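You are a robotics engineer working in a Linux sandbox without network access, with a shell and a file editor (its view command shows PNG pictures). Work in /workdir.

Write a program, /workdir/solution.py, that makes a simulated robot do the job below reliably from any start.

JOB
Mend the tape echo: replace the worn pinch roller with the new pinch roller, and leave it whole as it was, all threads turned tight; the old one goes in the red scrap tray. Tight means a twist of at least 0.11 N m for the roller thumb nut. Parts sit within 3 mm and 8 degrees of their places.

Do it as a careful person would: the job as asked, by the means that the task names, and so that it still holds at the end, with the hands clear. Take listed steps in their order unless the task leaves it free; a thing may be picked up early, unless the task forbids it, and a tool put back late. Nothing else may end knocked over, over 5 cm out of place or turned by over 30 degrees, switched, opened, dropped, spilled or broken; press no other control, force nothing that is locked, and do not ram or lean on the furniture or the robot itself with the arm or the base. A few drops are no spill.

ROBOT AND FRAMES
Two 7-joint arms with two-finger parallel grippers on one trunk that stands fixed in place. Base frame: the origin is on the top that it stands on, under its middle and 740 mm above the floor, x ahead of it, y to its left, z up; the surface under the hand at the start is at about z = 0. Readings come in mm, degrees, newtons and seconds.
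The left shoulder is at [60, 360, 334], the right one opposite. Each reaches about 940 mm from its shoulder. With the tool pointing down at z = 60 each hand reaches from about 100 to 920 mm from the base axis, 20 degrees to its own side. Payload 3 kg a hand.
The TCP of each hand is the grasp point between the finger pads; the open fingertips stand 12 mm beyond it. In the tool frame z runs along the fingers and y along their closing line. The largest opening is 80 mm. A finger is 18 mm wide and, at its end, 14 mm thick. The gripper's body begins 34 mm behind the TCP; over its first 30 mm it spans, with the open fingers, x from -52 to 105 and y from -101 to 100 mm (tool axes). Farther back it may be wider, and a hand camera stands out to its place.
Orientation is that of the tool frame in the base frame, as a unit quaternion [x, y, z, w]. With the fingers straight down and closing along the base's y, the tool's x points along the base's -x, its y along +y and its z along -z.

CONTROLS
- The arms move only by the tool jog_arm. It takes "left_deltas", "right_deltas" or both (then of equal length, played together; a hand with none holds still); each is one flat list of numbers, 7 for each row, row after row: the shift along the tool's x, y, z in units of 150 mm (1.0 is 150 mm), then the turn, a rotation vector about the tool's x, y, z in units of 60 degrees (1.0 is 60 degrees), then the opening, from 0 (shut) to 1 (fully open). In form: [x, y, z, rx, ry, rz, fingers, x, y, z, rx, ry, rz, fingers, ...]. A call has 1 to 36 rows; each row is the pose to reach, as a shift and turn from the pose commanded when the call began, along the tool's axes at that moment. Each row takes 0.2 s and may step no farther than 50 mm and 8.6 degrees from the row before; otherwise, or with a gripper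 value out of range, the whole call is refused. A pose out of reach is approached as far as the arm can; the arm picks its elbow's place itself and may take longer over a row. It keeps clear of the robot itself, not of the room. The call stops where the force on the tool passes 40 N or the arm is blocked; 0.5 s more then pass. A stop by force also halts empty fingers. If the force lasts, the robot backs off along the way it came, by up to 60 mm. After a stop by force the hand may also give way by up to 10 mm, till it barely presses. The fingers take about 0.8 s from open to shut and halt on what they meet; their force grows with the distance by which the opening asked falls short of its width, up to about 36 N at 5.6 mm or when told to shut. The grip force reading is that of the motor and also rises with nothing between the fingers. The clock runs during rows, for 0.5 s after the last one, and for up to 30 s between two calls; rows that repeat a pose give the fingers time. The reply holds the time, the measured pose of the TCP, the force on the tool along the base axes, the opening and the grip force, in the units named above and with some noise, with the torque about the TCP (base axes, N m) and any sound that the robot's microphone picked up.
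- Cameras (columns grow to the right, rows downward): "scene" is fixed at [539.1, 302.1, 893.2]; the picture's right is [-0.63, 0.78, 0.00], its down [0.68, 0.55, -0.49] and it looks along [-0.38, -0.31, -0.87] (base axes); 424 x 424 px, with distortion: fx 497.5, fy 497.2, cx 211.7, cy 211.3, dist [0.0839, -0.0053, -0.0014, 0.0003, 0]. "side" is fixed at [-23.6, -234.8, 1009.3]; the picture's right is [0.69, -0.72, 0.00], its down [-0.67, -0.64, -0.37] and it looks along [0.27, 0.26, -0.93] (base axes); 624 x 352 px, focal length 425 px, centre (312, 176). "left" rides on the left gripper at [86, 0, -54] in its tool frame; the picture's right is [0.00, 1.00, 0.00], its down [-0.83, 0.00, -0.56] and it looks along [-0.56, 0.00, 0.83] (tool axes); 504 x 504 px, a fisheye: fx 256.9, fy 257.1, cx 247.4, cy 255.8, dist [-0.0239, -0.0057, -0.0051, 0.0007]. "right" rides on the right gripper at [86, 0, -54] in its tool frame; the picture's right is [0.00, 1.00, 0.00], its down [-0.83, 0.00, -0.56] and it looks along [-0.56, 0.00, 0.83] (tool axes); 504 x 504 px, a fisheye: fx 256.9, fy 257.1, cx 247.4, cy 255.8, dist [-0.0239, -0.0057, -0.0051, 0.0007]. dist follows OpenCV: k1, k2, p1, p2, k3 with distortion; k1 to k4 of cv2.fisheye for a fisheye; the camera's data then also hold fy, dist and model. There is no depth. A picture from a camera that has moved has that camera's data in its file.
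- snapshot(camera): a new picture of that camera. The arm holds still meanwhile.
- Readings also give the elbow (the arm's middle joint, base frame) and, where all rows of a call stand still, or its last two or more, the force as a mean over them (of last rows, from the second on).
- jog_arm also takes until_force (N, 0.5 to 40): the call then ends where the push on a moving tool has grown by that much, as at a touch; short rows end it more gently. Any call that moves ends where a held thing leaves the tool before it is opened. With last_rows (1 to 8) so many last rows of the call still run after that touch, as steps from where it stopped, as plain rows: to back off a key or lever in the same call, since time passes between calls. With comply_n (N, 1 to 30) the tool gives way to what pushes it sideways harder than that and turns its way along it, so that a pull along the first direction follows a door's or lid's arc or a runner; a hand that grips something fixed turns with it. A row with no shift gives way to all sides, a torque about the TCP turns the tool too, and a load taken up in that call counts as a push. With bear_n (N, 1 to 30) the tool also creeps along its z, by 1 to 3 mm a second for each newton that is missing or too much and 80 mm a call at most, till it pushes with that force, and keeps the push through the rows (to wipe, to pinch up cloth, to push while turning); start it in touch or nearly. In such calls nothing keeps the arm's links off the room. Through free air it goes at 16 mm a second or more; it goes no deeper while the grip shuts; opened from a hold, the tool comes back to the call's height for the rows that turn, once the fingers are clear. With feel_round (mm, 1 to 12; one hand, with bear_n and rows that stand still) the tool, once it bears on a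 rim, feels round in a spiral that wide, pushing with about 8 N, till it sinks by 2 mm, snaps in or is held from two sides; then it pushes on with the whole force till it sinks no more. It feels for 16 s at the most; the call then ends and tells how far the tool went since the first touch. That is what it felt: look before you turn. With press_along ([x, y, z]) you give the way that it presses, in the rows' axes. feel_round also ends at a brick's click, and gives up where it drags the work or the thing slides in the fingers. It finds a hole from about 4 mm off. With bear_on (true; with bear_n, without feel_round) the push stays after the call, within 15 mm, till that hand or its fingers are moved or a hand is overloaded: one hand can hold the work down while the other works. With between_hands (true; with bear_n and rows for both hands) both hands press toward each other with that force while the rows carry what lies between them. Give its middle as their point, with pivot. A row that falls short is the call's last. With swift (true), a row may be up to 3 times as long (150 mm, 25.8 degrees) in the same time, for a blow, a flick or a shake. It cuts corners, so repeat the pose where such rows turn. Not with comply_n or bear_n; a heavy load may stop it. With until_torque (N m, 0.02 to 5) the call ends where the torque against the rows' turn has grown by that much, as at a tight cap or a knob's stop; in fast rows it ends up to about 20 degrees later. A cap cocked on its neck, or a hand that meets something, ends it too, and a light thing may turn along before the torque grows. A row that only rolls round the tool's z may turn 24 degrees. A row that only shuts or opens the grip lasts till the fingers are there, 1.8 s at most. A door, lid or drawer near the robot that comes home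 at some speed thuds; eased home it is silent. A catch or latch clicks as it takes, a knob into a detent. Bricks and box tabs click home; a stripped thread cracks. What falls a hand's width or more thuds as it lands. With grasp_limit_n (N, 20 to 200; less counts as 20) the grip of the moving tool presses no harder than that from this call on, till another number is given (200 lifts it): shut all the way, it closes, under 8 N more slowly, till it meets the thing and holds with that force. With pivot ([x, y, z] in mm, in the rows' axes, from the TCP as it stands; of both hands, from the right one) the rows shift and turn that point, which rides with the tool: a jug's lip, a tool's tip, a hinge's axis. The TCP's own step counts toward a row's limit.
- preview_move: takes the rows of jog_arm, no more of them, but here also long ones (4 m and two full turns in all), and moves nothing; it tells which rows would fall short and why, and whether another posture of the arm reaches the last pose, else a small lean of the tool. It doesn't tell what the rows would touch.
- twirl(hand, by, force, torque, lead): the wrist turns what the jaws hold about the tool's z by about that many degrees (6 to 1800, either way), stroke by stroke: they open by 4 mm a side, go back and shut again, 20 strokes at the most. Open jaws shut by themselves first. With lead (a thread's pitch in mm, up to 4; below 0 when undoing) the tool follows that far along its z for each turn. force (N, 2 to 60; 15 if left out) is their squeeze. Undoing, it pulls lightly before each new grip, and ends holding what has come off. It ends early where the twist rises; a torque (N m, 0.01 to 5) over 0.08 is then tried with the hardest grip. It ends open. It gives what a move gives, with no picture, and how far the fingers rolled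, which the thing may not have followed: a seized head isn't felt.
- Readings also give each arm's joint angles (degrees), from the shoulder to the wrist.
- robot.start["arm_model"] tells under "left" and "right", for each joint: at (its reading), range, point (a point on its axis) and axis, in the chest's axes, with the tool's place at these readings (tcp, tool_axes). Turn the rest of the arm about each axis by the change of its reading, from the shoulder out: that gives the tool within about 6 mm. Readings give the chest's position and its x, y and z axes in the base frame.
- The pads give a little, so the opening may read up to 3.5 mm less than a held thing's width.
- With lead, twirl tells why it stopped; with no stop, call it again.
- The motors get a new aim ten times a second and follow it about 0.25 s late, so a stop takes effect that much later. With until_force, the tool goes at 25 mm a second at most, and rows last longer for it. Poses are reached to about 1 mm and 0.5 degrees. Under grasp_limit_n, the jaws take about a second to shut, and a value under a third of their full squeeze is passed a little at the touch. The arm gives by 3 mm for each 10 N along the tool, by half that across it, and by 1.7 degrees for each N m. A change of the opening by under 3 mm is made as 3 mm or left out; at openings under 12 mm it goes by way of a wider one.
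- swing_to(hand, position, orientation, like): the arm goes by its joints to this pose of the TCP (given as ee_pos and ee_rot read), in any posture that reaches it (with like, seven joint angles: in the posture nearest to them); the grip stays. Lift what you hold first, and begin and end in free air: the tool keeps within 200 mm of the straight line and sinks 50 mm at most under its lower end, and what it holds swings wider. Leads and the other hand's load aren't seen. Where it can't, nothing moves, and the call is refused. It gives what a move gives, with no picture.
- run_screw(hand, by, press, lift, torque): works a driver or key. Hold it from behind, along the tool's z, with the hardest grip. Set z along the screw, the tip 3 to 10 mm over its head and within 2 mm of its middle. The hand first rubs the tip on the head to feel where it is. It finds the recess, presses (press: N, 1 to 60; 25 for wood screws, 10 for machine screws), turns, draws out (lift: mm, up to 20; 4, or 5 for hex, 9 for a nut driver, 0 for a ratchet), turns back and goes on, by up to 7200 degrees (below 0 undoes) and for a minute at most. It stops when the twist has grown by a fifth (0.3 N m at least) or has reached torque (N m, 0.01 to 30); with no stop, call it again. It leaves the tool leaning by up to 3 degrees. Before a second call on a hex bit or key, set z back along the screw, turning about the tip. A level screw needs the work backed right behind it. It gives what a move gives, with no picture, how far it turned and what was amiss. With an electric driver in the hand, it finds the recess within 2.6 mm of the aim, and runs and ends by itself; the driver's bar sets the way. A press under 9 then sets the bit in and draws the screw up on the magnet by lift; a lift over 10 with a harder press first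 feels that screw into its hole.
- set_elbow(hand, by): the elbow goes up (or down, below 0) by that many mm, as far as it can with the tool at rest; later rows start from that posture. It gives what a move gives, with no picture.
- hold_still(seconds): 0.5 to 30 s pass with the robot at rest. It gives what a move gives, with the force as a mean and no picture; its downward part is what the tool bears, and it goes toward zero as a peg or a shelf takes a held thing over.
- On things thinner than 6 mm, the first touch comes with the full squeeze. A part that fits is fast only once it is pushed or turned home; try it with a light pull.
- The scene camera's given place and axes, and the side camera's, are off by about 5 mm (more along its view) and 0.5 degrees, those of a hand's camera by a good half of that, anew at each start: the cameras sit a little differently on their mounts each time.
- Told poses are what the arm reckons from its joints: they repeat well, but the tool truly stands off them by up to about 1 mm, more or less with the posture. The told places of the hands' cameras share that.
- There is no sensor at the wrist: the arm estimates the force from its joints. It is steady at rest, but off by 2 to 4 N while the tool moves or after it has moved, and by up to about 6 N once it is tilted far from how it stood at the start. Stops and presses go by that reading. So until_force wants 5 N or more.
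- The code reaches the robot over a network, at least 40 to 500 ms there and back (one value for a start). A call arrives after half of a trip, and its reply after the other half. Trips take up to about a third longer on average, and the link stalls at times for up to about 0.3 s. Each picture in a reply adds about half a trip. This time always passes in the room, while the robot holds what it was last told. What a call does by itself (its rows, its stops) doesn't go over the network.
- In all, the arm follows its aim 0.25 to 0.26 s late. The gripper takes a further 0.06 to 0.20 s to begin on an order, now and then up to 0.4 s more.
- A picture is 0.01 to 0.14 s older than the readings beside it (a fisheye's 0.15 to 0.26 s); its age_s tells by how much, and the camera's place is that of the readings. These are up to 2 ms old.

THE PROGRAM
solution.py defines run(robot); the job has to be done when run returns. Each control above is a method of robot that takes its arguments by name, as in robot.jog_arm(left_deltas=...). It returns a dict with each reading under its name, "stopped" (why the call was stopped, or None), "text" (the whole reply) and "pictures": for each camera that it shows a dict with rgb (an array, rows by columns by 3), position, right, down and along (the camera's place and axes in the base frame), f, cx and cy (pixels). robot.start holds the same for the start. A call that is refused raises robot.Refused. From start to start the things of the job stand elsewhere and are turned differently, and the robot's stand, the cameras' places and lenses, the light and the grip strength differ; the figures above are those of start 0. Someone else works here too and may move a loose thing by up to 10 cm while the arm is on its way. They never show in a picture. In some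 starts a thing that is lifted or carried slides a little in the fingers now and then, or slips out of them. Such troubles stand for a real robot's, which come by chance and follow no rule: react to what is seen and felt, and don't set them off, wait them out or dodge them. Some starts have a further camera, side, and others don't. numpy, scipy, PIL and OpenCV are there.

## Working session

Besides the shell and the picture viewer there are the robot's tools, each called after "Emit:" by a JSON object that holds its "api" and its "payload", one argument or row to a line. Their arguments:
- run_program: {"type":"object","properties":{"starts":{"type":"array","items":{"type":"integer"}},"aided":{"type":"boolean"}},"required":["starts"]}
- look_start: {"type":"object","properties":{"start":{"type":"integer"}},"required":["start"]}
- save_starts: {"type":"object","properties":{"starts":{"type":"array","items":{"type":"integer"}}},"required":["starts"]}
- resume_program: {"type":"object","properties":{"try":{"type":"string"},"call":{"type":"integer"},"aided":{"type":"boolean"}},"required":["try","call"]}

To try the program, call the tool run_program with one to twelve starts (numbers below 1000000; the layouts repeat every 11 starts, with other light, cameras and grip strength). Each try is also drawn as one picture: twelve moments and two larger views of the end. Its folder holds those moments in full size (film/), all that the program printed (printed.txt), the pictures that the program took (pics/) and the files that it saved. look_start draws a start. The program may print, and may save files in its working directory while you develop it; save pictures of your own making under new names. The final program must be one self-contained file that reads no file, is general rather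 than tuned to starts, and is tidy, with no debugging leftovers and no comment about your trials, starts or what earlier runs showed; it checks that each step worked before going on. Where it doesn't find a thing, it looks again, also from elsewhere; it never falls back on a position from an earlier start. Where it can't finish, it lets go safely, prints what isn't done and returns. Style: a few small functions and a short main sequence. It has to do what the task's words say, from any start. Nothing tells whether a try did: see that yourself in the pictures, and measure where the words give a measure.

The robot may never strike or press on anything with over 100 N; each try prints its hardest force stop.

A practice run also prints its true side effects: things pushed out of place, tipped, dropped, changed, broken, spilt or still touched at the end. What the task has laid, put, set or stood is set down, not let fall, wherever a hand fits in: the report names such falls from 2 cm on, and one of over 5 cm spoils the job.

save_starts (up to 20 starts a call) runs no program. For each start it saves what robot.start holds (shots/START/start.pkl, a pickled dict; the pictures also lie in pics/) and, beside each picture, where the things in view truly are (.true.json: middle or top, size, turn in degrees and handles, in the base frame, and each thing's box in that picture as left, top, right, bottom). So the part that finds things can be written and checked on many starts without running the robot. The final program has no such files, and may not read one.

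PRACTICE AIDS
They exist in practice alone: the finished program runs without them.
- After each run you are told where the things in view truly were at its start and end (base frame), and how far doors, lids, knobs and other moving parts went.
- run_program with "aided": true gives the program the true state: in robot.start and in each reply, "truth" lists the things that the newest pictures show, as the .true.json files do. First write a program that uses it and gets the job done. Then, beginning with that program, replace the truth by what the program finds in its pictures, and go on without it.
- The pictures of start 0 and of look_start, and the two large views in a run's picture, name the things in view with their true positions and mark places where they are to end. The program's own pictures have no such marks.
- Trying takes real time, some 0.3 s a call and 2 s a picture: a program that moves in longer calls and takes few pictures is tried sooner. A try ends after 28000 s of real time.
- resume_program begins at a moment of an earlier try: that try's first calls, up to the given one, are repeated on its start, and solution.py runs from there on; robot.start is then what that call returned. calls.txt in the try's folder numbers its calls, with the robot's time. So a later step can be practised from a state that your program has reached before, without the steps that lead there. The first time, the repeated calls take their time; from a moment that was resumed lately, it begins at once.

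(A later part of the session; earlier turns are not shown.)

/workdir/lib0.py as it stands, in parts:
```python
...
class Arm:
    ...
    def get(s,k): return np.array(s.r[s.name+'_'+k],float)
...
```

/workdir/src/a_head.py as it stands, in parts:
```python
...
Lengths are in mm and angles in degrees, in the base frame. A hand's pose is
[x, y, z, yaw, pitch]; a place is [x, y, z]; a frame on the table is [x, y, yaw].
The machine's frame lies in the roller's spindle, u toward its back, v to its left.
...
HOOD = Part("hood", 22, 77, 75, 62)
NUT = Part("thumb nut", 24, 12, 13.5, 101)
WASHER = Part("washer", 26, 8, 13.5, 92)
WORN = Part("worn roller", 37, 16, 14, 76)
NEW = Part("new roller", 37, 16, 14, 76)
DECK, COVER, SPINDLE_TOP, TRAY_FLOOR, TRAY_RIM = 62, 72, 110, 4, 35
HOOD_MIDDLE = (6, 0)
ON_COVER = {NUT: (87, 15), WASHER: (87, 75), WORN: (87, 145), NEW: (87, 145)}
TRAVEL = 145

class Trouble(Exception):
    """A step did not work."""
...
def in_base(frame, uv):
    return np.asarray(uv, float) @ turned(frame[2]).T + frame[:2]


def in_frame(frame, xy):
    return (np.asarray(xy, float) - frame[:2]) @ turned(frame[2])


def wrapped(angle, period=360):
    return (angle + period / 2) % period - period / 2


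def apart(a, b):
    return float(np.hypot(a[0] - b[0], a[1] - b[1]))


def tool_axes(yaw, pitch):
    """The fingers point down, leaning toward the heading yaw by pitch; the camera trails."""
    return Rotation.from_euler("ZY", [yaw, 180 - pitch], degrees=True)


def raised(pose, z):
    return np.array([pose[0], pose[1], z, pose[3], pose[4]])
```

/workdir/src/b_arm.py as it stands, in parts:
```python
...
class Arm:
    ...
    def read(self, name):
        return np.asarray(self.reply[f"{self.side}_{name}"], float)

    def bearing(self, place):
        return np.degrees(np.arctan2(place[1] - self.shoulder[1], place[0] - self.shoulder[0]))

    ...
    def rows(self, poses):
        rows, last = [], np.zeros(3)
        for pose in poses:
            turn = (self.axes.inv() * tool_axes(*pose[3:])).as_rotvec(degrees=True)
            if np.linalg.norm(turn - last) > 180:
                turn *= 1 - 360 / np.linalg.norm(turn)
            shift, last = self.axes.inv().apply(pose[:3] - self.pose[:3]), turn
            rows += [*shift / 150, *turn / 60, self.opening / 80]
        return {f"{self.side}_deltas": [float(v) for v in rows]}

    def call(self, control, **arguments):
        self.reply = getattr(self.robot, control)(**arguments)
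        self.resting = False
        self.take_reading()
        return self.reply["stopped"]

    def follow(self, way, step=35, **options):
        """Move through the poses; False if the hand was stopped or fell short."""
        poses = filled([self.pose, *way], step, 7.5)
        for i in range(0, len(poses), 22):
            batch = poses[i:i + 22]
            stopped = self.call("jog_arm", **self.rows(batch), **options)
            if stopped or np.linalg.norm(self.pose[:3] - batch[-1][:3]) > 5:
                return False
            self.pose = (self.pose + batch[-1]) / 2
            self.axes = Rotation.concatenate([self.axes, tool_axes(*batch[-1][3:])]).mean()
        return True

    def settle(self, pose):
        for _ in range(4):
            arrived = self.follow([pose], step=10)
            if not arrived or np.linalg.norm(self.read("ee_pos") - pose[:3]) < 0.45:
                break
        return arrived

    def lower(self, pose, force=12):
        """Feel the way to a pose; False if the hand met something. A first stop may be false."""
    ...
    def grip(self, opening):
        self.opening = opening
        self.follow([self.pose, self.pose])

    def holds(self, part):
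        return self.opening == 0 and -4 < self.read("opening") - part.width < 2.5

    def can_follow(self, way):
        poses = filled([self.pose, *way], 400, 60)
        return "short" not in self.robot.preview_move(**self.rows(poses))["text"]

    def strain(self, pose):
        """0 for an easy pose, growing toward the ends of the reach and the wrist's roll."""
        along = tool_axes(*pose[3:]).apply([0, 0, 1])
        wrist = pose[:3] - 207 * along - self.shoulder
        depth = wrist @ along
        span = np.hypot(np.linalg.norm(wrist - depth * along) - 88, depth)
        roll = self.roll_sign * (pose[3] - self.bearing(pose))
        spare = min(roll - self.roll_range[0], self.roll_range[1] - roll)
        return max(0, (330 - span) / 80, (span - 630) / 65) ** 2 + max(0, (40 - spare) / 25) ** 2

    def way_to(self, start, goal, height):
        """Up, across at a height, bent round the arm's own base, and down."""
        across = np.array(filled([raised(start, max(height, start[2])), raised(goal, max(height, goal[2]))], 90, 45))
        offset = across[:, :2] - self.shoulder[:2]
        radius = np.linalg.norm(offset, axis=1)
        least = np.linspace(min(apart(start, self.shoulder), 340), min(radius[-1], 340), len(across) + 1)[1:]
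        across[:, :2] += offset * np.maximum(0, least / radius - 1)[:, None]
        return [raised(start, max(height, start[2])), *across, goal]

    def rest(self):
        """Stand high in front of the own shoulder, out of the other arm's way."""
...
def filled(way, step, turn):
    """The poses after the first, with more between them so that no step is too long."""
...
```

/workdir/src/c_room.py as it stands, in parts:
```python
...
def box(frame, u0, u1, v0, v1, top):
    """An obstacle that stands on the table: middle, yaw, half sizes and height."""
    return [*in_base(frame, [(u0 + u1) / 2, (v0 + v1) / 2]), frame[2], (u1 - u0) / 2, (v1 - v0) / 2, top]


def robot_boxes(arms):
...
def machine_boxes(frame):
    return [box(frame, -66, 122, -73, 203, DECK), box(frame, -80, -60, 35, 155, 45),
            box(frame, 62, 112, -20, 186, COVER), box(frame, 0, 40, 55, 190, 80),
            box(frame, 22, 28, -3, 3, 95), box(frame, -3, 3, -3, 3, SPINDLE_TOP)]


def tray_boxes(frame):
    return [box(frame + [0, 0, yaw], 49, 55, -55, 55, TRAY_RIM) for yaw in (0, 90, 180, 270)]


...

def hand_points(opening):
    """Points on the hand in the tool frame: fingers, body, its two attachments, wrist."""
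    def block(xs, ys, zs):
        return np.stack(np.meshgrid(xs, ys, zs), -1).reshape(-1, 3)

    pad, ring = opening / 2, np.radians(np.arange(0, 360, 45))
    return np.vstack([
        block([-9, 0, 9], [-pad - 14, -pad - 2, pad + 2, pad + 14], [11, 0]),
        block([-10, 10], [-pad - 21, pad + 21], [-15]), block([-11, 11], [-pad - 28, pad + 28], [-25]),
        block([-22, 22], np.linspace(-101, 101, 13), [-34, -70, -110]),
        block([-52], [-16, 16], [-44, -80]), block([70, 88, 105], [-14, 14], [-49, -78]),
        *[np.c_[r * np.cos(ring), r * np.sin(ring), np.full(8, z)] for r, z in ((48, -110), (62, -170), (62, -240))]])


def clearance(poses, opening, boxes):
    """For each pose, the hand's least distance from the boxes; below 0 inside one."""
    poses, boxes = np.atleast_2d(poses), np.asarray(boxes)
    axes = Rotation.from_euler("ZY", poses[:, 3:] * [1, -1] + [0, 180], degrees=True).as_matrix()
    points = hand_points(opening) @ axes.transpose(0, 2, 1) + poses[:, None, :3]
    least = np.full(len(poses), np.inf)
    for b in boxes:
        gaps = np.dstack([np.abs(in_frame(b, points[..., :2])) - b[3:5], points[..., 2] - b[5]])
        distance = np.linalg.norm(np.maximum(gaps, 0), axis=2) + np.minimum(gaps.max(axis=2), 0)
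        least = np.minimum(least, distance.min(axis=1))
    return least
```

```bash
cd /workdir; cat runs/008_start0/log.txt | cut -c1-330 | head -70
```

```text
move t 302.8 left pos [ 175.2 -135.1  140.6] rv [  0.23   0.34 -12.05] F [-0.4  0.4 -2.3] T [ 0.14 -0.09 -0.09] op 35.9 gf 35.6 stop None q [ 49.9  13.1  26.2 135.5 -10.   33.5  71.9]
move t 303.6 left pos [ 175.1 -135.   139.3] rv [ -0.11   0.   -12.05] F [-0.4  0.8 -1.2] T [ 0.06 -0.17  0.05] op 35.9 gf 35.4 stop None q [ 50.1  13.1  26.  135.9 -10.5  32.6  72.4]
move t 304.3 left pos [ 175.3 -135.8  140.1] rv [  0.23  -0.34 -11.93] F [-0.3  1.3 -1.1] T [-0.04  0.01 -0.07] op 35.9 gf 35.9 stop None q [ 50.4  13.1  25.8 135.5 -11.2  33.2  73. ]
move t 305.1 left pos [ 175.5 -135.5  139.6] rv [ -0.11   0.   -12.05] F [-0.5  1.1 -0.2] T [ 0.08  0.07 -0.01] op 35.9 gf 36.3 stop None q [ 50.   13.1  26.  135.7 -10.5  32.7  72.4]
move t 305.8 left pos [ 175.4 -135.6  139.7] rv [ -0.11   0.   -12.05] F [-0.4  0.9 -0.2] T [ 0.09  0.07 -0.01] op 35.9 gf 35.8 stop None q [ 50.1  13.1  26.  135.7 -10.5  32.7  72.4]
move t 306.6 left pos [ 175.7 -134.2  140.5] rv [ -0.11   0.   -12.05] F [-0.9  0.4 -0.9] T [ 0.    0.04 -0.01] op 35.9 gf 35.8 stop None q [ 49.9  12.8  26.1 136.  -10.3  32.8  72.1]
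move t 309.4 left pos [ 175.  -134.4  119.4] rv [ -0.11   0.   -12.05] F [-0.1  0.1  0.5] T [ 0.1  -0.08  0.15] op 35.9 gf 35.9 stop None q [ 51.   15.9  24.7 135.9 -13.1  30.2  74.2]
TRIAL roller (0.5, 0) from [  0.7   0.8 140.5] to [  0.    0.6 119.4] [-0.1  0.1  0.5] False
move t 310.7 left pos [ 175.7 -134.1  140.6] rv [  0.46   0.   -12.05] F [-0.3  0.1 -1.6] T [ 0.19  0.03 -0.08] op 35.9 gf 35.2 stop None q [ 50.   13.   26.  135.5 -10.4  33.7  72.3]
move t 311.5 left pos [ 175.7 -135.5  140.4] rv [ -0.23   0.11 -11.93] F [-0.3 -0.1 -1.5] T [0.13 0.06 0.05] op 35.9 gf 35.9 stop None q [ 49.9  13.   26.1 135.8 -10.2  32.7  72.1]
move t 312.2 left pos [ 175.6 -135.4  140.4] rv [ -0.23   0.11 -11.93] F [-0.3 -0.1 -1.6] T [0.12 0.06 0.05] op 35.9 gf 35.1 stop None q [ 50.   13.   26.1 135.8 -10.3  32.7  72.1]
move t 313.0 left pos [ 176.3 -134.9  139.1] rv [  0.23  -0.34 -12.06] F [ 0.1  0.6 -0.5] T [0.08 0.06 0.06] op 35.9 gf 35.8 stop None q [ 50.3  13.2  25.8 135.7 -11.1  32.9  72.8]
move t 313.8 left pos [ 175.8 -135.5  140.1] rv [ -0.34   0.   -11.93] F [-0.8 -0.1 -1.2] T [ 0.15 -0.06  0.05] op 35.9 gf 35.6 stop None q [ 50.   13.1  26.1 135.8 -10.3  32.7  72.1]
move t 314.6 left pos [ 175.8 -135.6  139.9] rv [  0.11   0.46 -12.06] F [-1.3 -0.2 -0.8] T [ 0.09 -0.21  0.13] op 35.9 gf 35.3 stop None q [ 49.8  13.2  26.2 135.4  -9.9  33.3  71.8]
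move t 316.1 left pos [ 175.9 -135.6  133.9] rv [  0.46   0.11 -11.93] F [-0.2  1.3  0.2] T [-0.09 -0.05  0.15] op 35.9 gf 36.1 stop stopped in row 5 (left hand): the force on the tool changed by as much as was asked; the commanded pose now lies on the row's line, as far along as the tool got q [ 50.4  14.1  25.6 135.3 -11.3  32
TRIAL roller (1, 0) from [  0.8  -0.6 139.9] to [  0.9  -0.6 133.9] [-0.2  1.3  0.2] True
move t 317.1 left pos [ 176.4 -135.3  140.5] rv [  0.34   0.   -11.93] F [-0.3  0.5 -0.8] T [ 0.1  -0.13 -0.13] op 35.9 gf 35.8 stop None q [ 50.1  13.2  26.  135.3 -10.5  33.7  72.3]
move t 317.8 left pos [ 176.4 -135.2  139.5] rv [ -0.23   0.11 -11.93] F [ 0.  -0.1 -0.7] T [ 0.07  0.07 -0.01] op 35.9 gf 36.0 stop None q [ 49.9  13.1  26.  135.8 -10.4  32.6  72.1]
move t 319.3 left pos [ 176.5 -135.3  134.5] rv [ -0.23   0.11 -11.93] F [-0.4 -0.6  0.6] T [ 0.24 -0.22  0.18] op 35.9 gf 35.4 stop stopped in row 5 (left hand): the force on the tool changed by as much as was asked; the commanded pose now lies on the row's line, as far along as the tool got q [ 50.2  13.9  25.7 135.8 -11.   32
TRIAL roller (1.5, 0) from [  1.4  -0.2 139.5] to [  1.5  -0.3 134.5] [-0.4 -0.6  0.6] True
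move t 320.1 left pos [ 176.5 -135.   140. ] rv [ -0.23   0.11 -11.93] F [-0.3 -0.2  0. ] T [-0.02  0.02  0.  ] op 35.9 gf 35.7 stop None q [ 49.9  13.   26.1 135.8 -10.3  32.7  72. ]
move t 320.9 left pos [ 176.4 -135.1  139.8] rv [  0.23  -0.34 -12.05] F [ 0.2 -0.4  0.4] T [ 0.02  0.05 -0.07] op 35.9 gf 36.2 stop None q [ 50.3  13.1  25.8 135.6 -11.   33.1  72.8]
move t 321.6 left pos [ 176.9 -136.1  139.7] rv [  0.11   0.46 -12.05] F [-0.3  0.   0.4] T [-0.01 -0.09  0.01] op 35.9 gf 35.4 stop None q [ 49.8  13.4  26.1 135.3 -10.   33.3  71.7]
move t 322.4 left pos [ 176.9 -136.1  140.5] rv [  0.11  -0.34 -11.93] F [-0.7  0.2 -1.2] T [ 0.09 -0.08  0.04] op 35.9 gf 35.7 stop None q [ 50.2  13.2  25.8 135.4 -11.   33.1  72.7]
move t 323.2 left pos [ 177.1 -135.1  140.1] rv [ -0.34   0.   -11.93] F [0.8 1.2 0.2] T [ 0.01  0.06 -0.07] op 35.9 gf 36.1 stop None q [ 49.9  13.   26.  135.8 -10.3  32.6  72. ]
move t 323.9 left pos [ 177.1 -135.   140.1] rv [ -0.34   0.   -11.93] F [0.8 1.2 0.2] T [ 0.01  0.05 -0.07] op 35.9 gf 35.3 stop None q [ 49.9  13.   26.  135.8 -10.3  32.6  72. ]
move t 325.6 left pos [ 176.7 -135.7  134.6] rv [  0.46   0.   -12.05] F [-0.9  1.3  0.6] T [-0.07 -0.16 -0.01] op 35.9 gf 35.3 stop stopped in row 6 (left hand): the force on the tool changed by as much as was asked; the commanded pose now lies on the row's line, as far along as the tool got q [ 50.3  14.1  25.6 135.2 -11.3  33
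TRIAL roller (2, 0) from [  2.1   0.  140.1] to [  1.7  -0.7 134.6] [-0.9  1.3  0.6] True
move t 326.4 left pos [ 176.9 -135.3  139.9] rv [  0.46   0.   -12.05] F [-0.3  0.  -1.5] T [0.04 0.02 0.09] op 35.9 gf 35.4 stop None q [ 50.1  13.3  25.9 135.3 -10.6  33.6  72.3]
move t 327.1 left pos [ 174.  -134.7  140.7] rv [ -0.34   0.   -12.05] F [ 0.2  0.1 -0.7] T [ 0.03 -0.07 -0.01] op 35.9 gf 35.2 stop None q [ 50.   12.8  26.2 136.  -10.2  32.6  72.2]
move t 328.8 left pos [ 174.5 -134.9  133.8] rv [ -0.34   0.   -12.05] F [ 0.6 -0.6 -1.2] T [0.22 0.05 0.03] op 35.9 gf 35.4 stop stopped in row 6 (left hand): the force on the tool changed by as much as was asked; the commanded pose now lies on the row's line, as far along as the tool got q [ 50.3  13.8  25.7 136.  -11.1  31.7 
TRIAL roller (-1, 0) from [ -1.    0.3 140.7] to [ -0.5   0.1 133.8] [ 0.6 -0.6 -1.2] True
move t 329.8 left pos [ 174.7 -134.6  140.5] rv [ -0.23   0.11 -11.93] F [-0.2  0.  -0.8] T [ 0.22 -0.22  0.14] op 35.9 gf 35.3 stop None q [ 50.   12.8  26.2 136.  -10.1  32.6  72.1]
move t 330.6 left pos [ 172.6 -134.5  140.1] rv [  0.34   0.11 -11.93] F [ 0.4 -0.4 -0.8] T [ 0.17 -0.11  0.06] op 35.9 gf 35.1 stop None q [ 50.3  13.   26.1 135.6 -10.5  33.5  72.7]
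move t 331.3 left pos [ 172.6 -134.3  139.8] rv [  0.11  -0.34 -12.05] F [ 0.8  0.  -0.6] T [ 0.21 -0.07  0.11] op 35.9 gf 36.0 stop None q [ 50.4  12.9  26.  136.  -10.9  32.9  73.1]
move t 332.1 left pos [ 173.1 -134.7  139.9] rv [ -0.34   0.   -11.93] F [ 0.2  0.1 -0.5] T [0.07 0.03 0.03] op 35.9 gf 35.7 stop None q [ 50.1  12.9  26.2 136.1 -10.3  32.5  72.4]
move t 333.7 left pos [ 173.9 -134.9  134.8] rv [ -0.34   0.   -12.05] F [0.2 0.1 0.4] T [ 0.11 -0.13  0.2 ] op 35.9 gf 35.9 stop stopped in row 5 (left hand): the force on the tool changed by as much as was asked; the commanded pose now lies on the row's line, as far along as the tool got q [ 50.3  13.7  25.8 136.  -11.   31.9 
TRIAL roller (-2, 0) from [ -1.9   0.3 139.9] to [ -1.1   0.1 134.8] [0.2 0.1 0.4] True
move t 334.5 left pos [ 172.7 -134.5  139.8] rv [ -0.23   0.11 -11.93] F [-0.4  0.9 -1.8] T [-0.04 -0.08  0.22] op 35.9 gf 35.8 stop None q [ 50.1  12.9  26.2 136.1 -10.2  32.5  72.4]
move t 335.3 left pos [ 175.5 -134.3  140.4] rv [  0.34   0.   -12.4 ] F [-0.9  0.1 -1.8] T [ 0.02 -0.06  0.07] op 35.9 gf 35.7 stop None q [ 50.   13.   26.1 135.7 -10.5  33.3  71.9]
move t 336.1 left pos [ 175.4 -134.2  140.2] rv [ -0.11   0.34 -11.93] F [-0.2 -0.3 -0.5] T [-0.05 -0.02  0.12] op 35.9 gf 35.3 stop None q [ 49.8  12.9  26.2 135.9  -9.9  32.9  71.9]
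move t 336.9 left pos [ 175.1 -134.2  139.9] rv [  0.    -0.46 -11.93] F [ 0.1  0.2 -0.5] T [-0.03 -0.01  0.17] op 35.9 gf 35.7 stop None q [ 50.3  12.8  25.8 136.  -11.1  32.6  73. ]
move t 339.4 left pos [ 175.2 -134.6  120. ] rv [ -0.11   0.34 -11.93] F [-0.3  0.   0.3] T [0.09 0.13 0.03] op 35.9 gf 35.6 stop None q [ 50.7  15.9  24.9 135.7 -12.6  30.4  73.8]
TRIAL roller (0, 1) from [  0.1   0.8 139.9] to [  0.2   0.4 120. ] [-0.3  0.   0.3] False
move t 340.8 left pos [ 175.8 -134.3  139.5] rv [ -0.11   0.34 -11.93] F [-0.1  0.  -0.9] T [0.05 0.07 0.05] op 35.9 gf 35.3 stop None q [ 49.8  13.   26.2 135.8 -10.   32.9  72. ]
move t 341.6 left pos [ 174.5 -133.3  140.2] rv [  0.23   0.   -11.93] F [-0.1 -0.6 -0.9] T [0.08 0.1  0.07] op 35.9 gf 35.7 stop None q [ 50.1  12.9  26.1 135.9 -10.6  33.3  72.6]
move t 342.3 left pos [ 174.6 -133.1  140. ] rv [ -0.46   0.   -11.93] F [ 1.  -1.1 -0.7] T [-0.04  0.05 -0.11] op 35.9 gf 35.4 stop None q [ 49.9  12.7  26.2 136.4 -10.4  32.2  72.3]
move t 343.1 left pos [ 175.5 -134.3  140.2] rv [  0.34  -0.11 -12.4 ] F [ 0.  -0.3  0.3] T [0.16 0.03 0.01] op 35.9 gf 35.5 stop None q [ 50.1  13.1  26.1 135.6 -10.8  33.3  72.2]
move t 343.9 left pos [ 176.3 -133.6  140.7] rv [ -0.11   0.23 -11.93] F [-0.9  1.8  0.2] T [-0.04 -0.19  0.06] op 35.9 gf 35.7 stop None q [ 49.7  12.8  26.2 136.   -9.9  32.9  71.8]
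move t 344.6 left pos [ 174.5 -133.2  139.4] rv [  0.    -0.46 -11.82] F [-0.3  1.4 -0.3] T [-0.01 -0.15  0.07] op 35.9 gf 35.6 stop None q [ 50.3  12.8  25.9 136.2 -11.1  32.5  73.1]
move t 346.3 left pos [ 174.8 -134.4  133.6] rv [  0.    -0.34 -11.93] F [ 0.5  0.  -0.4] T [ 0.09  0.32 -0.04] op 35.9 gf 36.0 stop stopped in row 6 (left hand): the force on the tool changed by as much as was asked; the commanded pose now lies on the row's line, as far along as the tool got q [ 50.5  13.8  25.6 135.9 -11.8  32
TRIAL roller (0, 1.5) from [ -0.5   1.8 139.4] to [ -0.2   0.6 133.6] [ 0.5  0.  -0.4] True
move t 347.2 left pos [ 175.7 -133.8  140. ] rv [  0.23   0.11 -11.93] F [ 0.2  0.2 -1.2] T [-0.03 -0.19  0.18] op 35.9 gf 35.4 stop None q [ 50.   12.9  26.1 135.8 -10.5  33.2  72.4]
move t 348.0 left pos [ 174.4 -132.7  140.8] rv [ -0.11  -0.34 -12.05] F [ 0.4 -0.1 -1.1] T [0.19 0.   0.26] op 35.9 gf 36.1 stop None q [ 50.1  12.5  26.1 136.4 -10.7  32.6  72.7]
move t 348.8 left pos [ 174.6 -132.7  139.5] rv [ -0.11   0.46 -11.93] F [-0.5 -1.  -0.3] T [0.22 0.04 0.2 ] op 35.9 gf 36.1 stop None q [ 49.6  12.8  26.4 136.2  -9.7  32.7  71.7]
move t 349.5 left pos [ 176.3 -132.8  140.3] rv [  0.    -0.34 -11.93] F [-0.8 -0.5 -0.8] T [ 0.26 -0.15 -0.04] op 35.9 gf 35.5 stop None q [ 50.   12.7  26.  136.2 -10.7  32.7  72.5]
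move t 350.3 left pos [ 175.4 -133.8  140.3] rv [  0.23   0.11 -11.93] F [-1.  -0.3 -0.3] T [ 0.3  -0.11  0.01] op 35.9 gf 35.6 stop None q [ 50.   12.9  26.1 135.8 -10.4  33.2  72.3]
move t 351.1 left pos [ 175.1 -132.8  140. ] rv [ -0.46   0.   -12.4 ] F [-0.2 -1.2 -0.9] T [ 0.25 -0.19  0.03] op 35.9 gf 36.0 stop None q [ 49.7  12.7  26.3 136.5 -10.1  32.2  71.6]
move t 352.8 left pos [ 175.2 -133.1  134.8] rv [ -0.34   0.   -12.29] F [ 0.5 -1.3  0.3] T [0.14 0.09 0.14] op 35.9 gf 35.7 stop stopped in row 6 (left hand): the force on the tool changed by as much as was asked; the commanded pose now lies on the row's line, as far along as the tool got q [ 50.   13.5  25.9 136.3 -11.   31.7 
TRIAL roller (0, 2) from [  0.1   2.2 140. ] to [  0.2   1.9 134.8] [ 0.5 -1.3  0.3] True
move t 353.5 left pos [ 175.3 -132.7  139.4] rv [ -0.23   0.   -12.29] F [-0.7  0.7 -1.1] T [ 0.06  0.   -0.04] op 35.9 gf 35.3 stop None q [ 49.8  12.8  26.2 136.3 -10.3  32.4  71.8]
move t 354.3 left pos [ 174.5 -137.2  140.4] rv [  0.23  -0.34 -11.82] F [-0.3  0.5 -0.4] T [ 0.07 -0.16 -0.06] op 35.9 gf 35.7 stop None q [ 50.4  13.2  25.9 135.3 -11.2  33.3  73.2]
move t 355.0 left pos [ 174.2 -136.   140.1] rv [  0.11   0.34 -11.82] F [ 0.   0.1 -0.1] T [ 0.13 -0.17  0.05] op 35.9 gf 35.6 stop None q [ 49.9  13.2  26.3 135.4 -10.1  33.4  72.2]
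move t 355.8 left pos [ 174.9 -137.   139.9] rv [ -0.23   0.   -11.82] F [-0.9  0.   0. ] T [ 0.1  -0.31 -0.06] op 35.9 gf 35.9 stop None q [ 50.1  13.3  26.1 135.5 -10.6  32.8  72.6]
move t 356.6 left pos [ 174.1 -136.   139.8] rv [  0.11  -0.34 -12.29] F [-0.4  0.3  0.5] T [ 0.17 -0.16 -0.02] op 35.9 gf 35.3 stop None q [ 50.4  13.2  25.9 135.5 -11.2  33.1  72.8]
move t 357.3 left pos [ 175.  -136.9  139.4] rv [  0.11   0.34 -11.82] F [ 0.   0.9 -0.3] T [ 0.13 -0.09 -0.12] op 35.9 gf 35.4 stop None q [ 49.9  13.4  26.2 135.2 -10.2  33.4  72.2]
move t 358.9 left pos [ 175.1 -136.8  134.7] rv [  0.11   0.34 -11.82] F [-0.4  0.1  0.9] T [ 0.02 -0.06 -0.04] op 35.9 gf 35.4 stop stopped in row 5 (left hand): the force on the tool changed by as much as was asked; the commanded pose now lies on the row's line, as far along as the tool got q [ 50.2  14.1  25.9 135.2 -10.8  32
TRIAL roller (0, -1.5) from [  0.   -1.9 139.4] to [  0.1  -1.8 134.7] [-0.4  0.1  0.9] True
move t 359.7 left pos [ 175.2 -136.6  139.6] rv [  0.11   0.34 -11.82] F [ 0.1  0.6 -1.4] T [0.07 0.03 0.03] op 35.9 gf 36.0 stop None q [ 49.9  13.4  26.2 135.3 -10.1  33.4  72.2]
move t 360.5 left pos [ 178.1 -135.3  140. ] rv [ -0.23   0.   -12.29] F [-0.7 -0.1 -2.1] T [ 0.25 -0.06 -0.07] op 35.9 gf 35.3 stop None q [ 49.7  13.1  26.1 135.7 -10.4  32.8  71.6]
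```

```bash
cd /workdir; python - <<'E'
import re
s=open('src/b_arm.py').read()
old=s[s.index('    def strain(self, pose):'):s.index('    def way_to(')]
new='''    def strain(self, poses):
        """0 for an easy pose, growing toward the ends of the reach and the wrist's roll."""
        along = tool_axes(poses).apply([0, 0, 1])
        wrist = poses[:, :3] - 207 * along - self.shoulder
        depth = np.sum(wrist * along, axis=1)
        span = np.hypot(np.linalg.norm(wrist - depth[:, None] * along, axis=1) - 88, depth)
        roll = self.roll_sign * (poses[:, 3] - self.bearing(poses[0]))
        spare = np.minimum(roll - self.roll_range[0], self.roll_range[1] - roll)
        return excess((330 - span) / 80) + excess((span - 630) / 65) + excess((40 - spare) / 25)

'''
s=s.replace(old,new).replace('tool_axes(*pose[3:])','tool_axes(pose)').replace('tool_axes(*batch[-1][3:])','tool_axes(batch[-1])')
open('src/b_arm.py','w').write(s)
s=open('src/a_head.py').read()
old=s[s.index('def tool_axes'):s.index('def raised')]
new='''def excess(amount):
    return np.maximum(0, amount) ** 2


def tool_axes(pose):
    """The fingers point down, leaning toward the heading yaw by pitch; the camera trails."""
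    return Rotation.from_euler("ZY", pose[..., 3:] * [1, -1] + [0, 180], degrees=True)


'''
s=s.replace(old,new)
open('src/a_head.py','w').write(s)
s=open('src/c_room.py').read()
old=s[s.index('    poses, boxes = np.atleast_2d'):s.index('    least = np.full')]
new='''    points = hand_points(opening) @ tool_axes(poses).as_matrix().transpose(0, 2, 1) + poses[:, None, :3]
'''
s=s.replace(old,new).replace('in_frame(b, points[..., :2])) - b[3:5]','in_frame(b, points[..., :2])) - b[3:5]')
s=s.replace('''    return [*in_base(frame, [(u0 + u1) / 2, (v0 + v1) / 2]), frame[2], (u1 - u0) / 2, (v1 - v0) / 2, top]''',
'''    middle = in_base(frame, [(u0 + u1) / 2, (v0 + v1) / 2])
    return np.array([*middle, frame[2], (u1 - u0) / 2, (v1 - v0) / 2, top])''')
s=s.replace('''def hand_points''','''def part_boxes(part, place):
    frame, r = place[[0, 1, 3]], 0.45 * part.width
    boxes = [box(frame, -r, r, -r, r, place[2] + part.height)]
    if part is HOOD:
        boxes.append(box(frame, -38, 38, -46, 46, place[2] + HOOD_BODY))
    return boxes


def hand_points''')
open('src/c_room.py','w').write(s)
s=open('src/a_head.py').read()
s=s.replace('HOOD_MIDDLE = (6, 0)','HOOD_MIDDLE, HOOD_BODY = (6, 0), 61').replace('a place is [x, y, z];',"a part's place is [x, y, z of its foot, yaw];\n").replace(";\n a frame",";\na frame")
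open('src/a_head.py','w').write(s)
E
cat > src/f_plan.py <<'E'


# ---------------------------------------------------------------- choosing a hand and its way

Leg = namedtuple("Leg", "cost arm take give goal")
YAWS = np.arange(-300, 301, 6.0)


def hand_poses(bench, arm, part, place, yaws, pitch):
    """The poses that hold the part at a place, and how awkward each is."""
    z = place[2] + part.grip + 7 * abs(np.sin(np.radians(pitch)))
    poses = np.array([[*place[:2], z, yaw, pitch] for yaw in yaws])
    boxes = [b for b in bench.obstacles(part) if b[5] > place[2] + 1 and apart(b, place) < 400]
    return poses, arm.strain(poses) + excess((20 - clearance(poses, part.width + PLAY, boxes)) / 17)


def legs(bench, part, goal):
    """Ways for one hand to bring the part to the goal, the easiest first."""
    place, found = bench.places[part], []
    exact = part is HOOD or bench.on_spindle(place) or bench.on_spindle(goal)
    turn = wrapped(goal[3] - place[3]) if part is HOOD else 0
    for arm in [bench.main] if exact else bench.arms:
        for pitch in [0] if exact else [0, -15, -30, 15]:
            takes, taking = hand_poses(bench, arm, part, place, YAWS, pitch)
            gives, giving = hand_poses(bench, arm, part, goal, YAWS + turn, pitch)
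            taking += abs(YAWS - arm.pose[3]) / 2000 + (pitch / 40) ** 2
            costs = taking[:, None] + giving + abs(YAWS[:, None] - YAWS) / (0.01 if part is HOOD else 2000)
            for some in np.array_split(np.arange(len(YAWS)), 15):
                i, j = np.unravel_index(costs[some].argmin(), costs[some].shape)
                found.append(Leg(costs[some[i], j], arm, takes[some[i]], gives[j], goal))
    return sorted(found, key=lambda leg: leg.cost)


def next_leg(bench, part, goal):
    """Straight to the goal, or first onto the machine's cover where that is much easier."""
    choices, relay = legs(bench, part, goal), bench.on_cover(part)
    if part is not HOOD and min(apart(bench.places[part], relay), apart(goal, relay)) > 15:
        choices += [leg._replace(cost=leg.cost + 0.6) for leg in legs(bench, part, relay)]
    for leg in sorted(choices, key=lambda leg: leg.cost)[:20]:
        bench.make_way_for(leg.arm)
        there = leg.arm.way_to(leg.arm.pose, leg.take, TRAVEL)
        if leg.arm.can_follow(there + leg.arm.way_to(leg.take, leg.give, TRAVEL)):
            return leg
    raise Trouble(f"no hand can bring the {part.name} there")


def travel(bench, arm, goal, held=None):
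    """Go over everything in the way, and feel the way down to the goal."""
    bench.make_way_for(arm)
    for height in range(TRAVEL + 60 * (held is HOOD), 400, 25):
        way = arm.way_to(arm.pose, goal, height)
        across = np.array(filled(way[:-1], 20, 10))
        if clearance(across, arm.read("opening"), bench.obstacles(held) + bench.trunk[:0]).min() > 12:
            break
    return arm.follow(way[:1], step=15) and arm.follow(way[1:-1]) and arm.lower(goal)


def hood_stand(bench):
    """A bare, handy spot of the table, away from the other work."""
    hood, best = bench.places[HOOD], []
    for xy in sorted(bench.bare, key=lambda xy: apart(xy, hood))[:150]:
        stand = np.array([*xy, 0, hood[3]])
        crowding = sum(excess((190 - apart(xy, other)) / 40) for other in (bench.places[NEW], bench.tray))
        cost = hand_poses(bench, bench.main, HOOD, stand, YAWS[::5], 0)[1].min()
        best.append((cost + crowding + apart(xy, hood) / 300, stand))
    if not best:
        raise Trouble("there is no room for the hood")
    return min(best, key=lambda choice: choice[0])[1]
E
cat > src/e_bench.py <<'E'


# ---------------------------------------------------------------- what is known of the table

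class Bench:
    def __init__(self, robot):
        self.robot = robot
        self.arms = [Arm(robot, "left"), Arm(robot, "right")]
        self.main = self.machine = self.tray = None
        self.places, self.others, self.bare = {}, [], []
        self.trunk = robot_boxes(self.arms)

    def obstacles(self, but):
        boxes = self.trunk + self.others + machine_boxes(self.machine) + tray_boxes(self.tray)
        return boxes + [b for part, place in self.places.items() if part is not but for b in part_boxes(part, place)]

    def on_machine(self, uv, z):
        return np.array([*in_base(self.machine, uv), z, self.machine[2]])

    def seat(self, part):
        return self.on_machine(HOOD_MIDDLE if part is HOOD else (0, 0), part.seat)

    def on_cover(self, part):
        return self.on_machine(ON_COVER.get(part, (87, 145)), COVER)

    def in_tray(self):
        return np.array([*self.tray[:2], TRAY_FLOOR, 0])

    def on_spindle(self, place):
        return apart(place, self.machine) < 4 and place[2] > COVER

    def make_way_for(self, arm):
        for other in self.arms:
            if other is not arm:
                other.rest()
E
cat > src/g_job.py <<'E'


# ---------------------------------------------------------------- handling the parts

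def above(pose, part):
    return raised(pose, pose[2] - part.grip + part.height + 28)


def take(bench, part, goal):
    """Look, and grip the part where it lies; None if it has to be tried anew."""
    leg = next_leg(bench, part, goal)
    arm, expected = leg.arm, bench.places[part]
    arm.opening = part.width + PLAY
    travel(bench, arm, above(leg.take, part))
    place = bench.places[part] = find(bench, arm, part)
    if apart(place, expected) > 7 or abs(place[2] - expected[2]) > 3 or apart(arm.pose, leg.take) > 5:
        return None
    pose = np.array([*place[:2], *leg.take[2:]])
    arm.settle(raised(pose, arm.pose[2]))
    if arm.lower(pose):
        arm.grip(0)
    if not arm.holds(part):
        let_go(arm, part)
        return None
    if part is HOOD:
        leg.give[3] = arm.pose[3] + wrapped(leg.goal[3] - place[3])
    return leg


def let_go(arm, part):
    arm.grip(part.width + PLAY)
    arm.follow([above(arm.pose, part)], step=10)


def set_down(bench, part, leg):
    arm = leg.arm
    if travel(bench, arm, raised(leg.give, leg.give[2] + 25), part):
        arm.lower(raised(leg.give, leg.give[2] - 6), force=6)


def slide_on(bench, part, leg):
    """Bring the part over its seat and feel it home; False if it did not go on."""
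    arm = leg.arm
    over = raised(leg.give, (SPINDLE_TOP + 6 if part is HOOD else SPINDLE_TOP + 12) + part.grip + 8)
    if not travel(bench, arm, over, part):
        return False
    shift = slide_in_hand(bench, arm, part)
    if shift is None:
        return False
    arm.settle(over - [*shift, 0, 0])
    rim = DECK + 8 if part is HOOD else SPINDLE_TOP + 3
    arm.lower(raised(over, rim + part.grip) - [*shift, 0, 0], force=6)
    arm.call("jog_arm", **arm.rows([arm.pose] * 5), bear_n=8, feel_round=4)
    depth = arm.pose[2] - part.grip + shift[2] - part.seat - (THREAD if part is NUT else 0)
    return arm.holds(part) and depth < 2


def bring(bench, part, goal_of):
    """Move a part until it is seen at its goal, wherever it gets to meanwhile."""
    for _ in range(10):
        leg = take(bench, part, goal_of())
        if leg is None:
            continue
        arm = leg.arm
        if part is NUT and bench.on_spindle(leg.take - [0, 0, part.grip, 0, 0]):
            unscrew(arm)
        if apart(leg.goal, bench.seat(part)) > 1:
            set_down(bench, part, leg)
        elif not slide_on(bench, part, leg):
            if arm.holds(part):
                aside = hood_stand(bench) if part is HOOD else bench.on_cover(part)
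                leg = leg._replace(goal=aside, give=np.array([*aside[:2], aside[2] + part.grip, *leg.give[3:]]))
                set_down(bench, part, leg)
        elif part is NUT:
            screw_tight(arm)
        let_go(arm, part)
        bench.places[part] = leg.goal
        place = bench.places[part] = find(bench, arm, part)
        goal = goal_of()
        near = 2.5 if apart(goal, bench.seat(part)) < 1 else 28
        if apart(place, goal) < near and abs(place[2] - goal[2]) < 3:
            return
    raise Trouble(f"the {part.name} does not get to its place")


def unscrew(arm):
    for _ in range(8):
        stopped = arm.call("twirl", hand=arm.side, by=-1800, lead=-PITCH, force=30) or ""
        if "come off" in stopped:
            return
    raise Trouble("the thumb nut does not come off")


def screw_tight(arm):
    for _ in range(8):
        if "twist" in (arm.call("twirl", hand=arm.side, by=1800, lead=PITCH, force=20, torque=TIGHT) or ""):
            break
    for _ in range(4):
        stopped = arm.call("twirl", hand=arm.side, by=40, lead=PITCH, force=20, torque=TIGHT) or ""
        if "twist" in stopped and abs(arm.reply["fingers rolled"]) < 4:
            return
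    raise Trouble("the thumb nut does not get tight")


def run(robot):
    bench = Bench(robot)
    steps = [
        ("finding the things", lambda: survey(bench)),
        ("taking off the hood", lambda: bring(bench, HOOD, lambda stand=hood_stand(bench): stand)),
        ("taking off the thumb nut", lambda: bring(bench, NUT, lambda: bench.on_cover(NUT))),
        ("taking off the washer", lambda: bring(bench, WASHER, lambda: bench.on_cover(WASHER))),
        ("scrapping the worn roller", lambda: bring(bench, WORN, bench.in_tray)),
        ("fitting the new roller", lambda: bring(bench, NEW, lambda: bench.seat(NEW))),
        ("fitting the washer", lambda: bring(bench, WASHER, lambda: bench.seat(WASHER))),
        ("tightening the thumb nut", lambda: bring(bench, NUT, lambda: bench.seat(NUT))),
        ("refitting the hood", lambda: bring(bench, HOOD, lambda: bench.seat(HOOD)))]
    for i, (name, step) in enumerate(steps):
        try:
            step()
        except (Trouble, robot.Refused) as why:
            print(f"Stopped: {why}. Not done: {', '.join(name for name, _ in steps[i:])}.")
            break
    for arm in bench.arms:
        arm.rest()
E
sed -i 's/^TRAVEL = 145/TRAVEL, PLAY = 145, 14\nPITCH, THREAD, TIGHT = 1.0, 6, 0.16/' src/a_head.py
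sed -i 's/ + bench.trunk\[:0\]//' src/f_plan.py
grep -n "fingers rolled" -r runs/009_start0/log.txt | head -3 | cut -c1-600; grep -n "feel\|sank" runs/008_start0/log.txt | cut -c1-700 | head
```

```text
2:0.12 ['time: 652.8', 'stops so far: 2, the hardest at 116 N', 'fingers rolled: 1.0', 'strokes: 2', 'stopped: the twist at the wrist rose to the torque asked for']
5:0.16 ['time: 665.0', 'stops so far: 2, the hardest at 116 N', 'fingers rolled: 2.0', 'strokes: 2', 'stopped: the twist at the wrist rose to the torque asked for']
8:0.16 ['time: 676.7', 'stops so far: 2, the hardest at 116 N', 'fingers rolled: 0.0', 'strokes: 2', 'stopped: the twist at the wrist rose to the torque asked for']
78:feel t 371.1 left pos [ 175.3 -134.8  102. ] rv [  0.    -0.11 -12.17] F [0.  0.  1.3] T [0.14 0.06 0.08] op 35.9 gf 36.1 stop stopped in row 5 (left hand): it sank and bears again, or is held from two sides; the commanded pose is now the measured one q [ 52.   18.6  23.2 135.5 -15.6  28.2  75.9]
79:['time: 371.1', "left joints allow a turn about the tool's z of: [320.0, -50.0]", 'the left tool went since the first touch: [-2.7, 0.7, -33.7]', 'stops so far: 2, the hardest at 116 N', 'stopped in row 5 (left hand): it sank and bears again, or is held from two sides; the commanded pose is now the measured one']
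```

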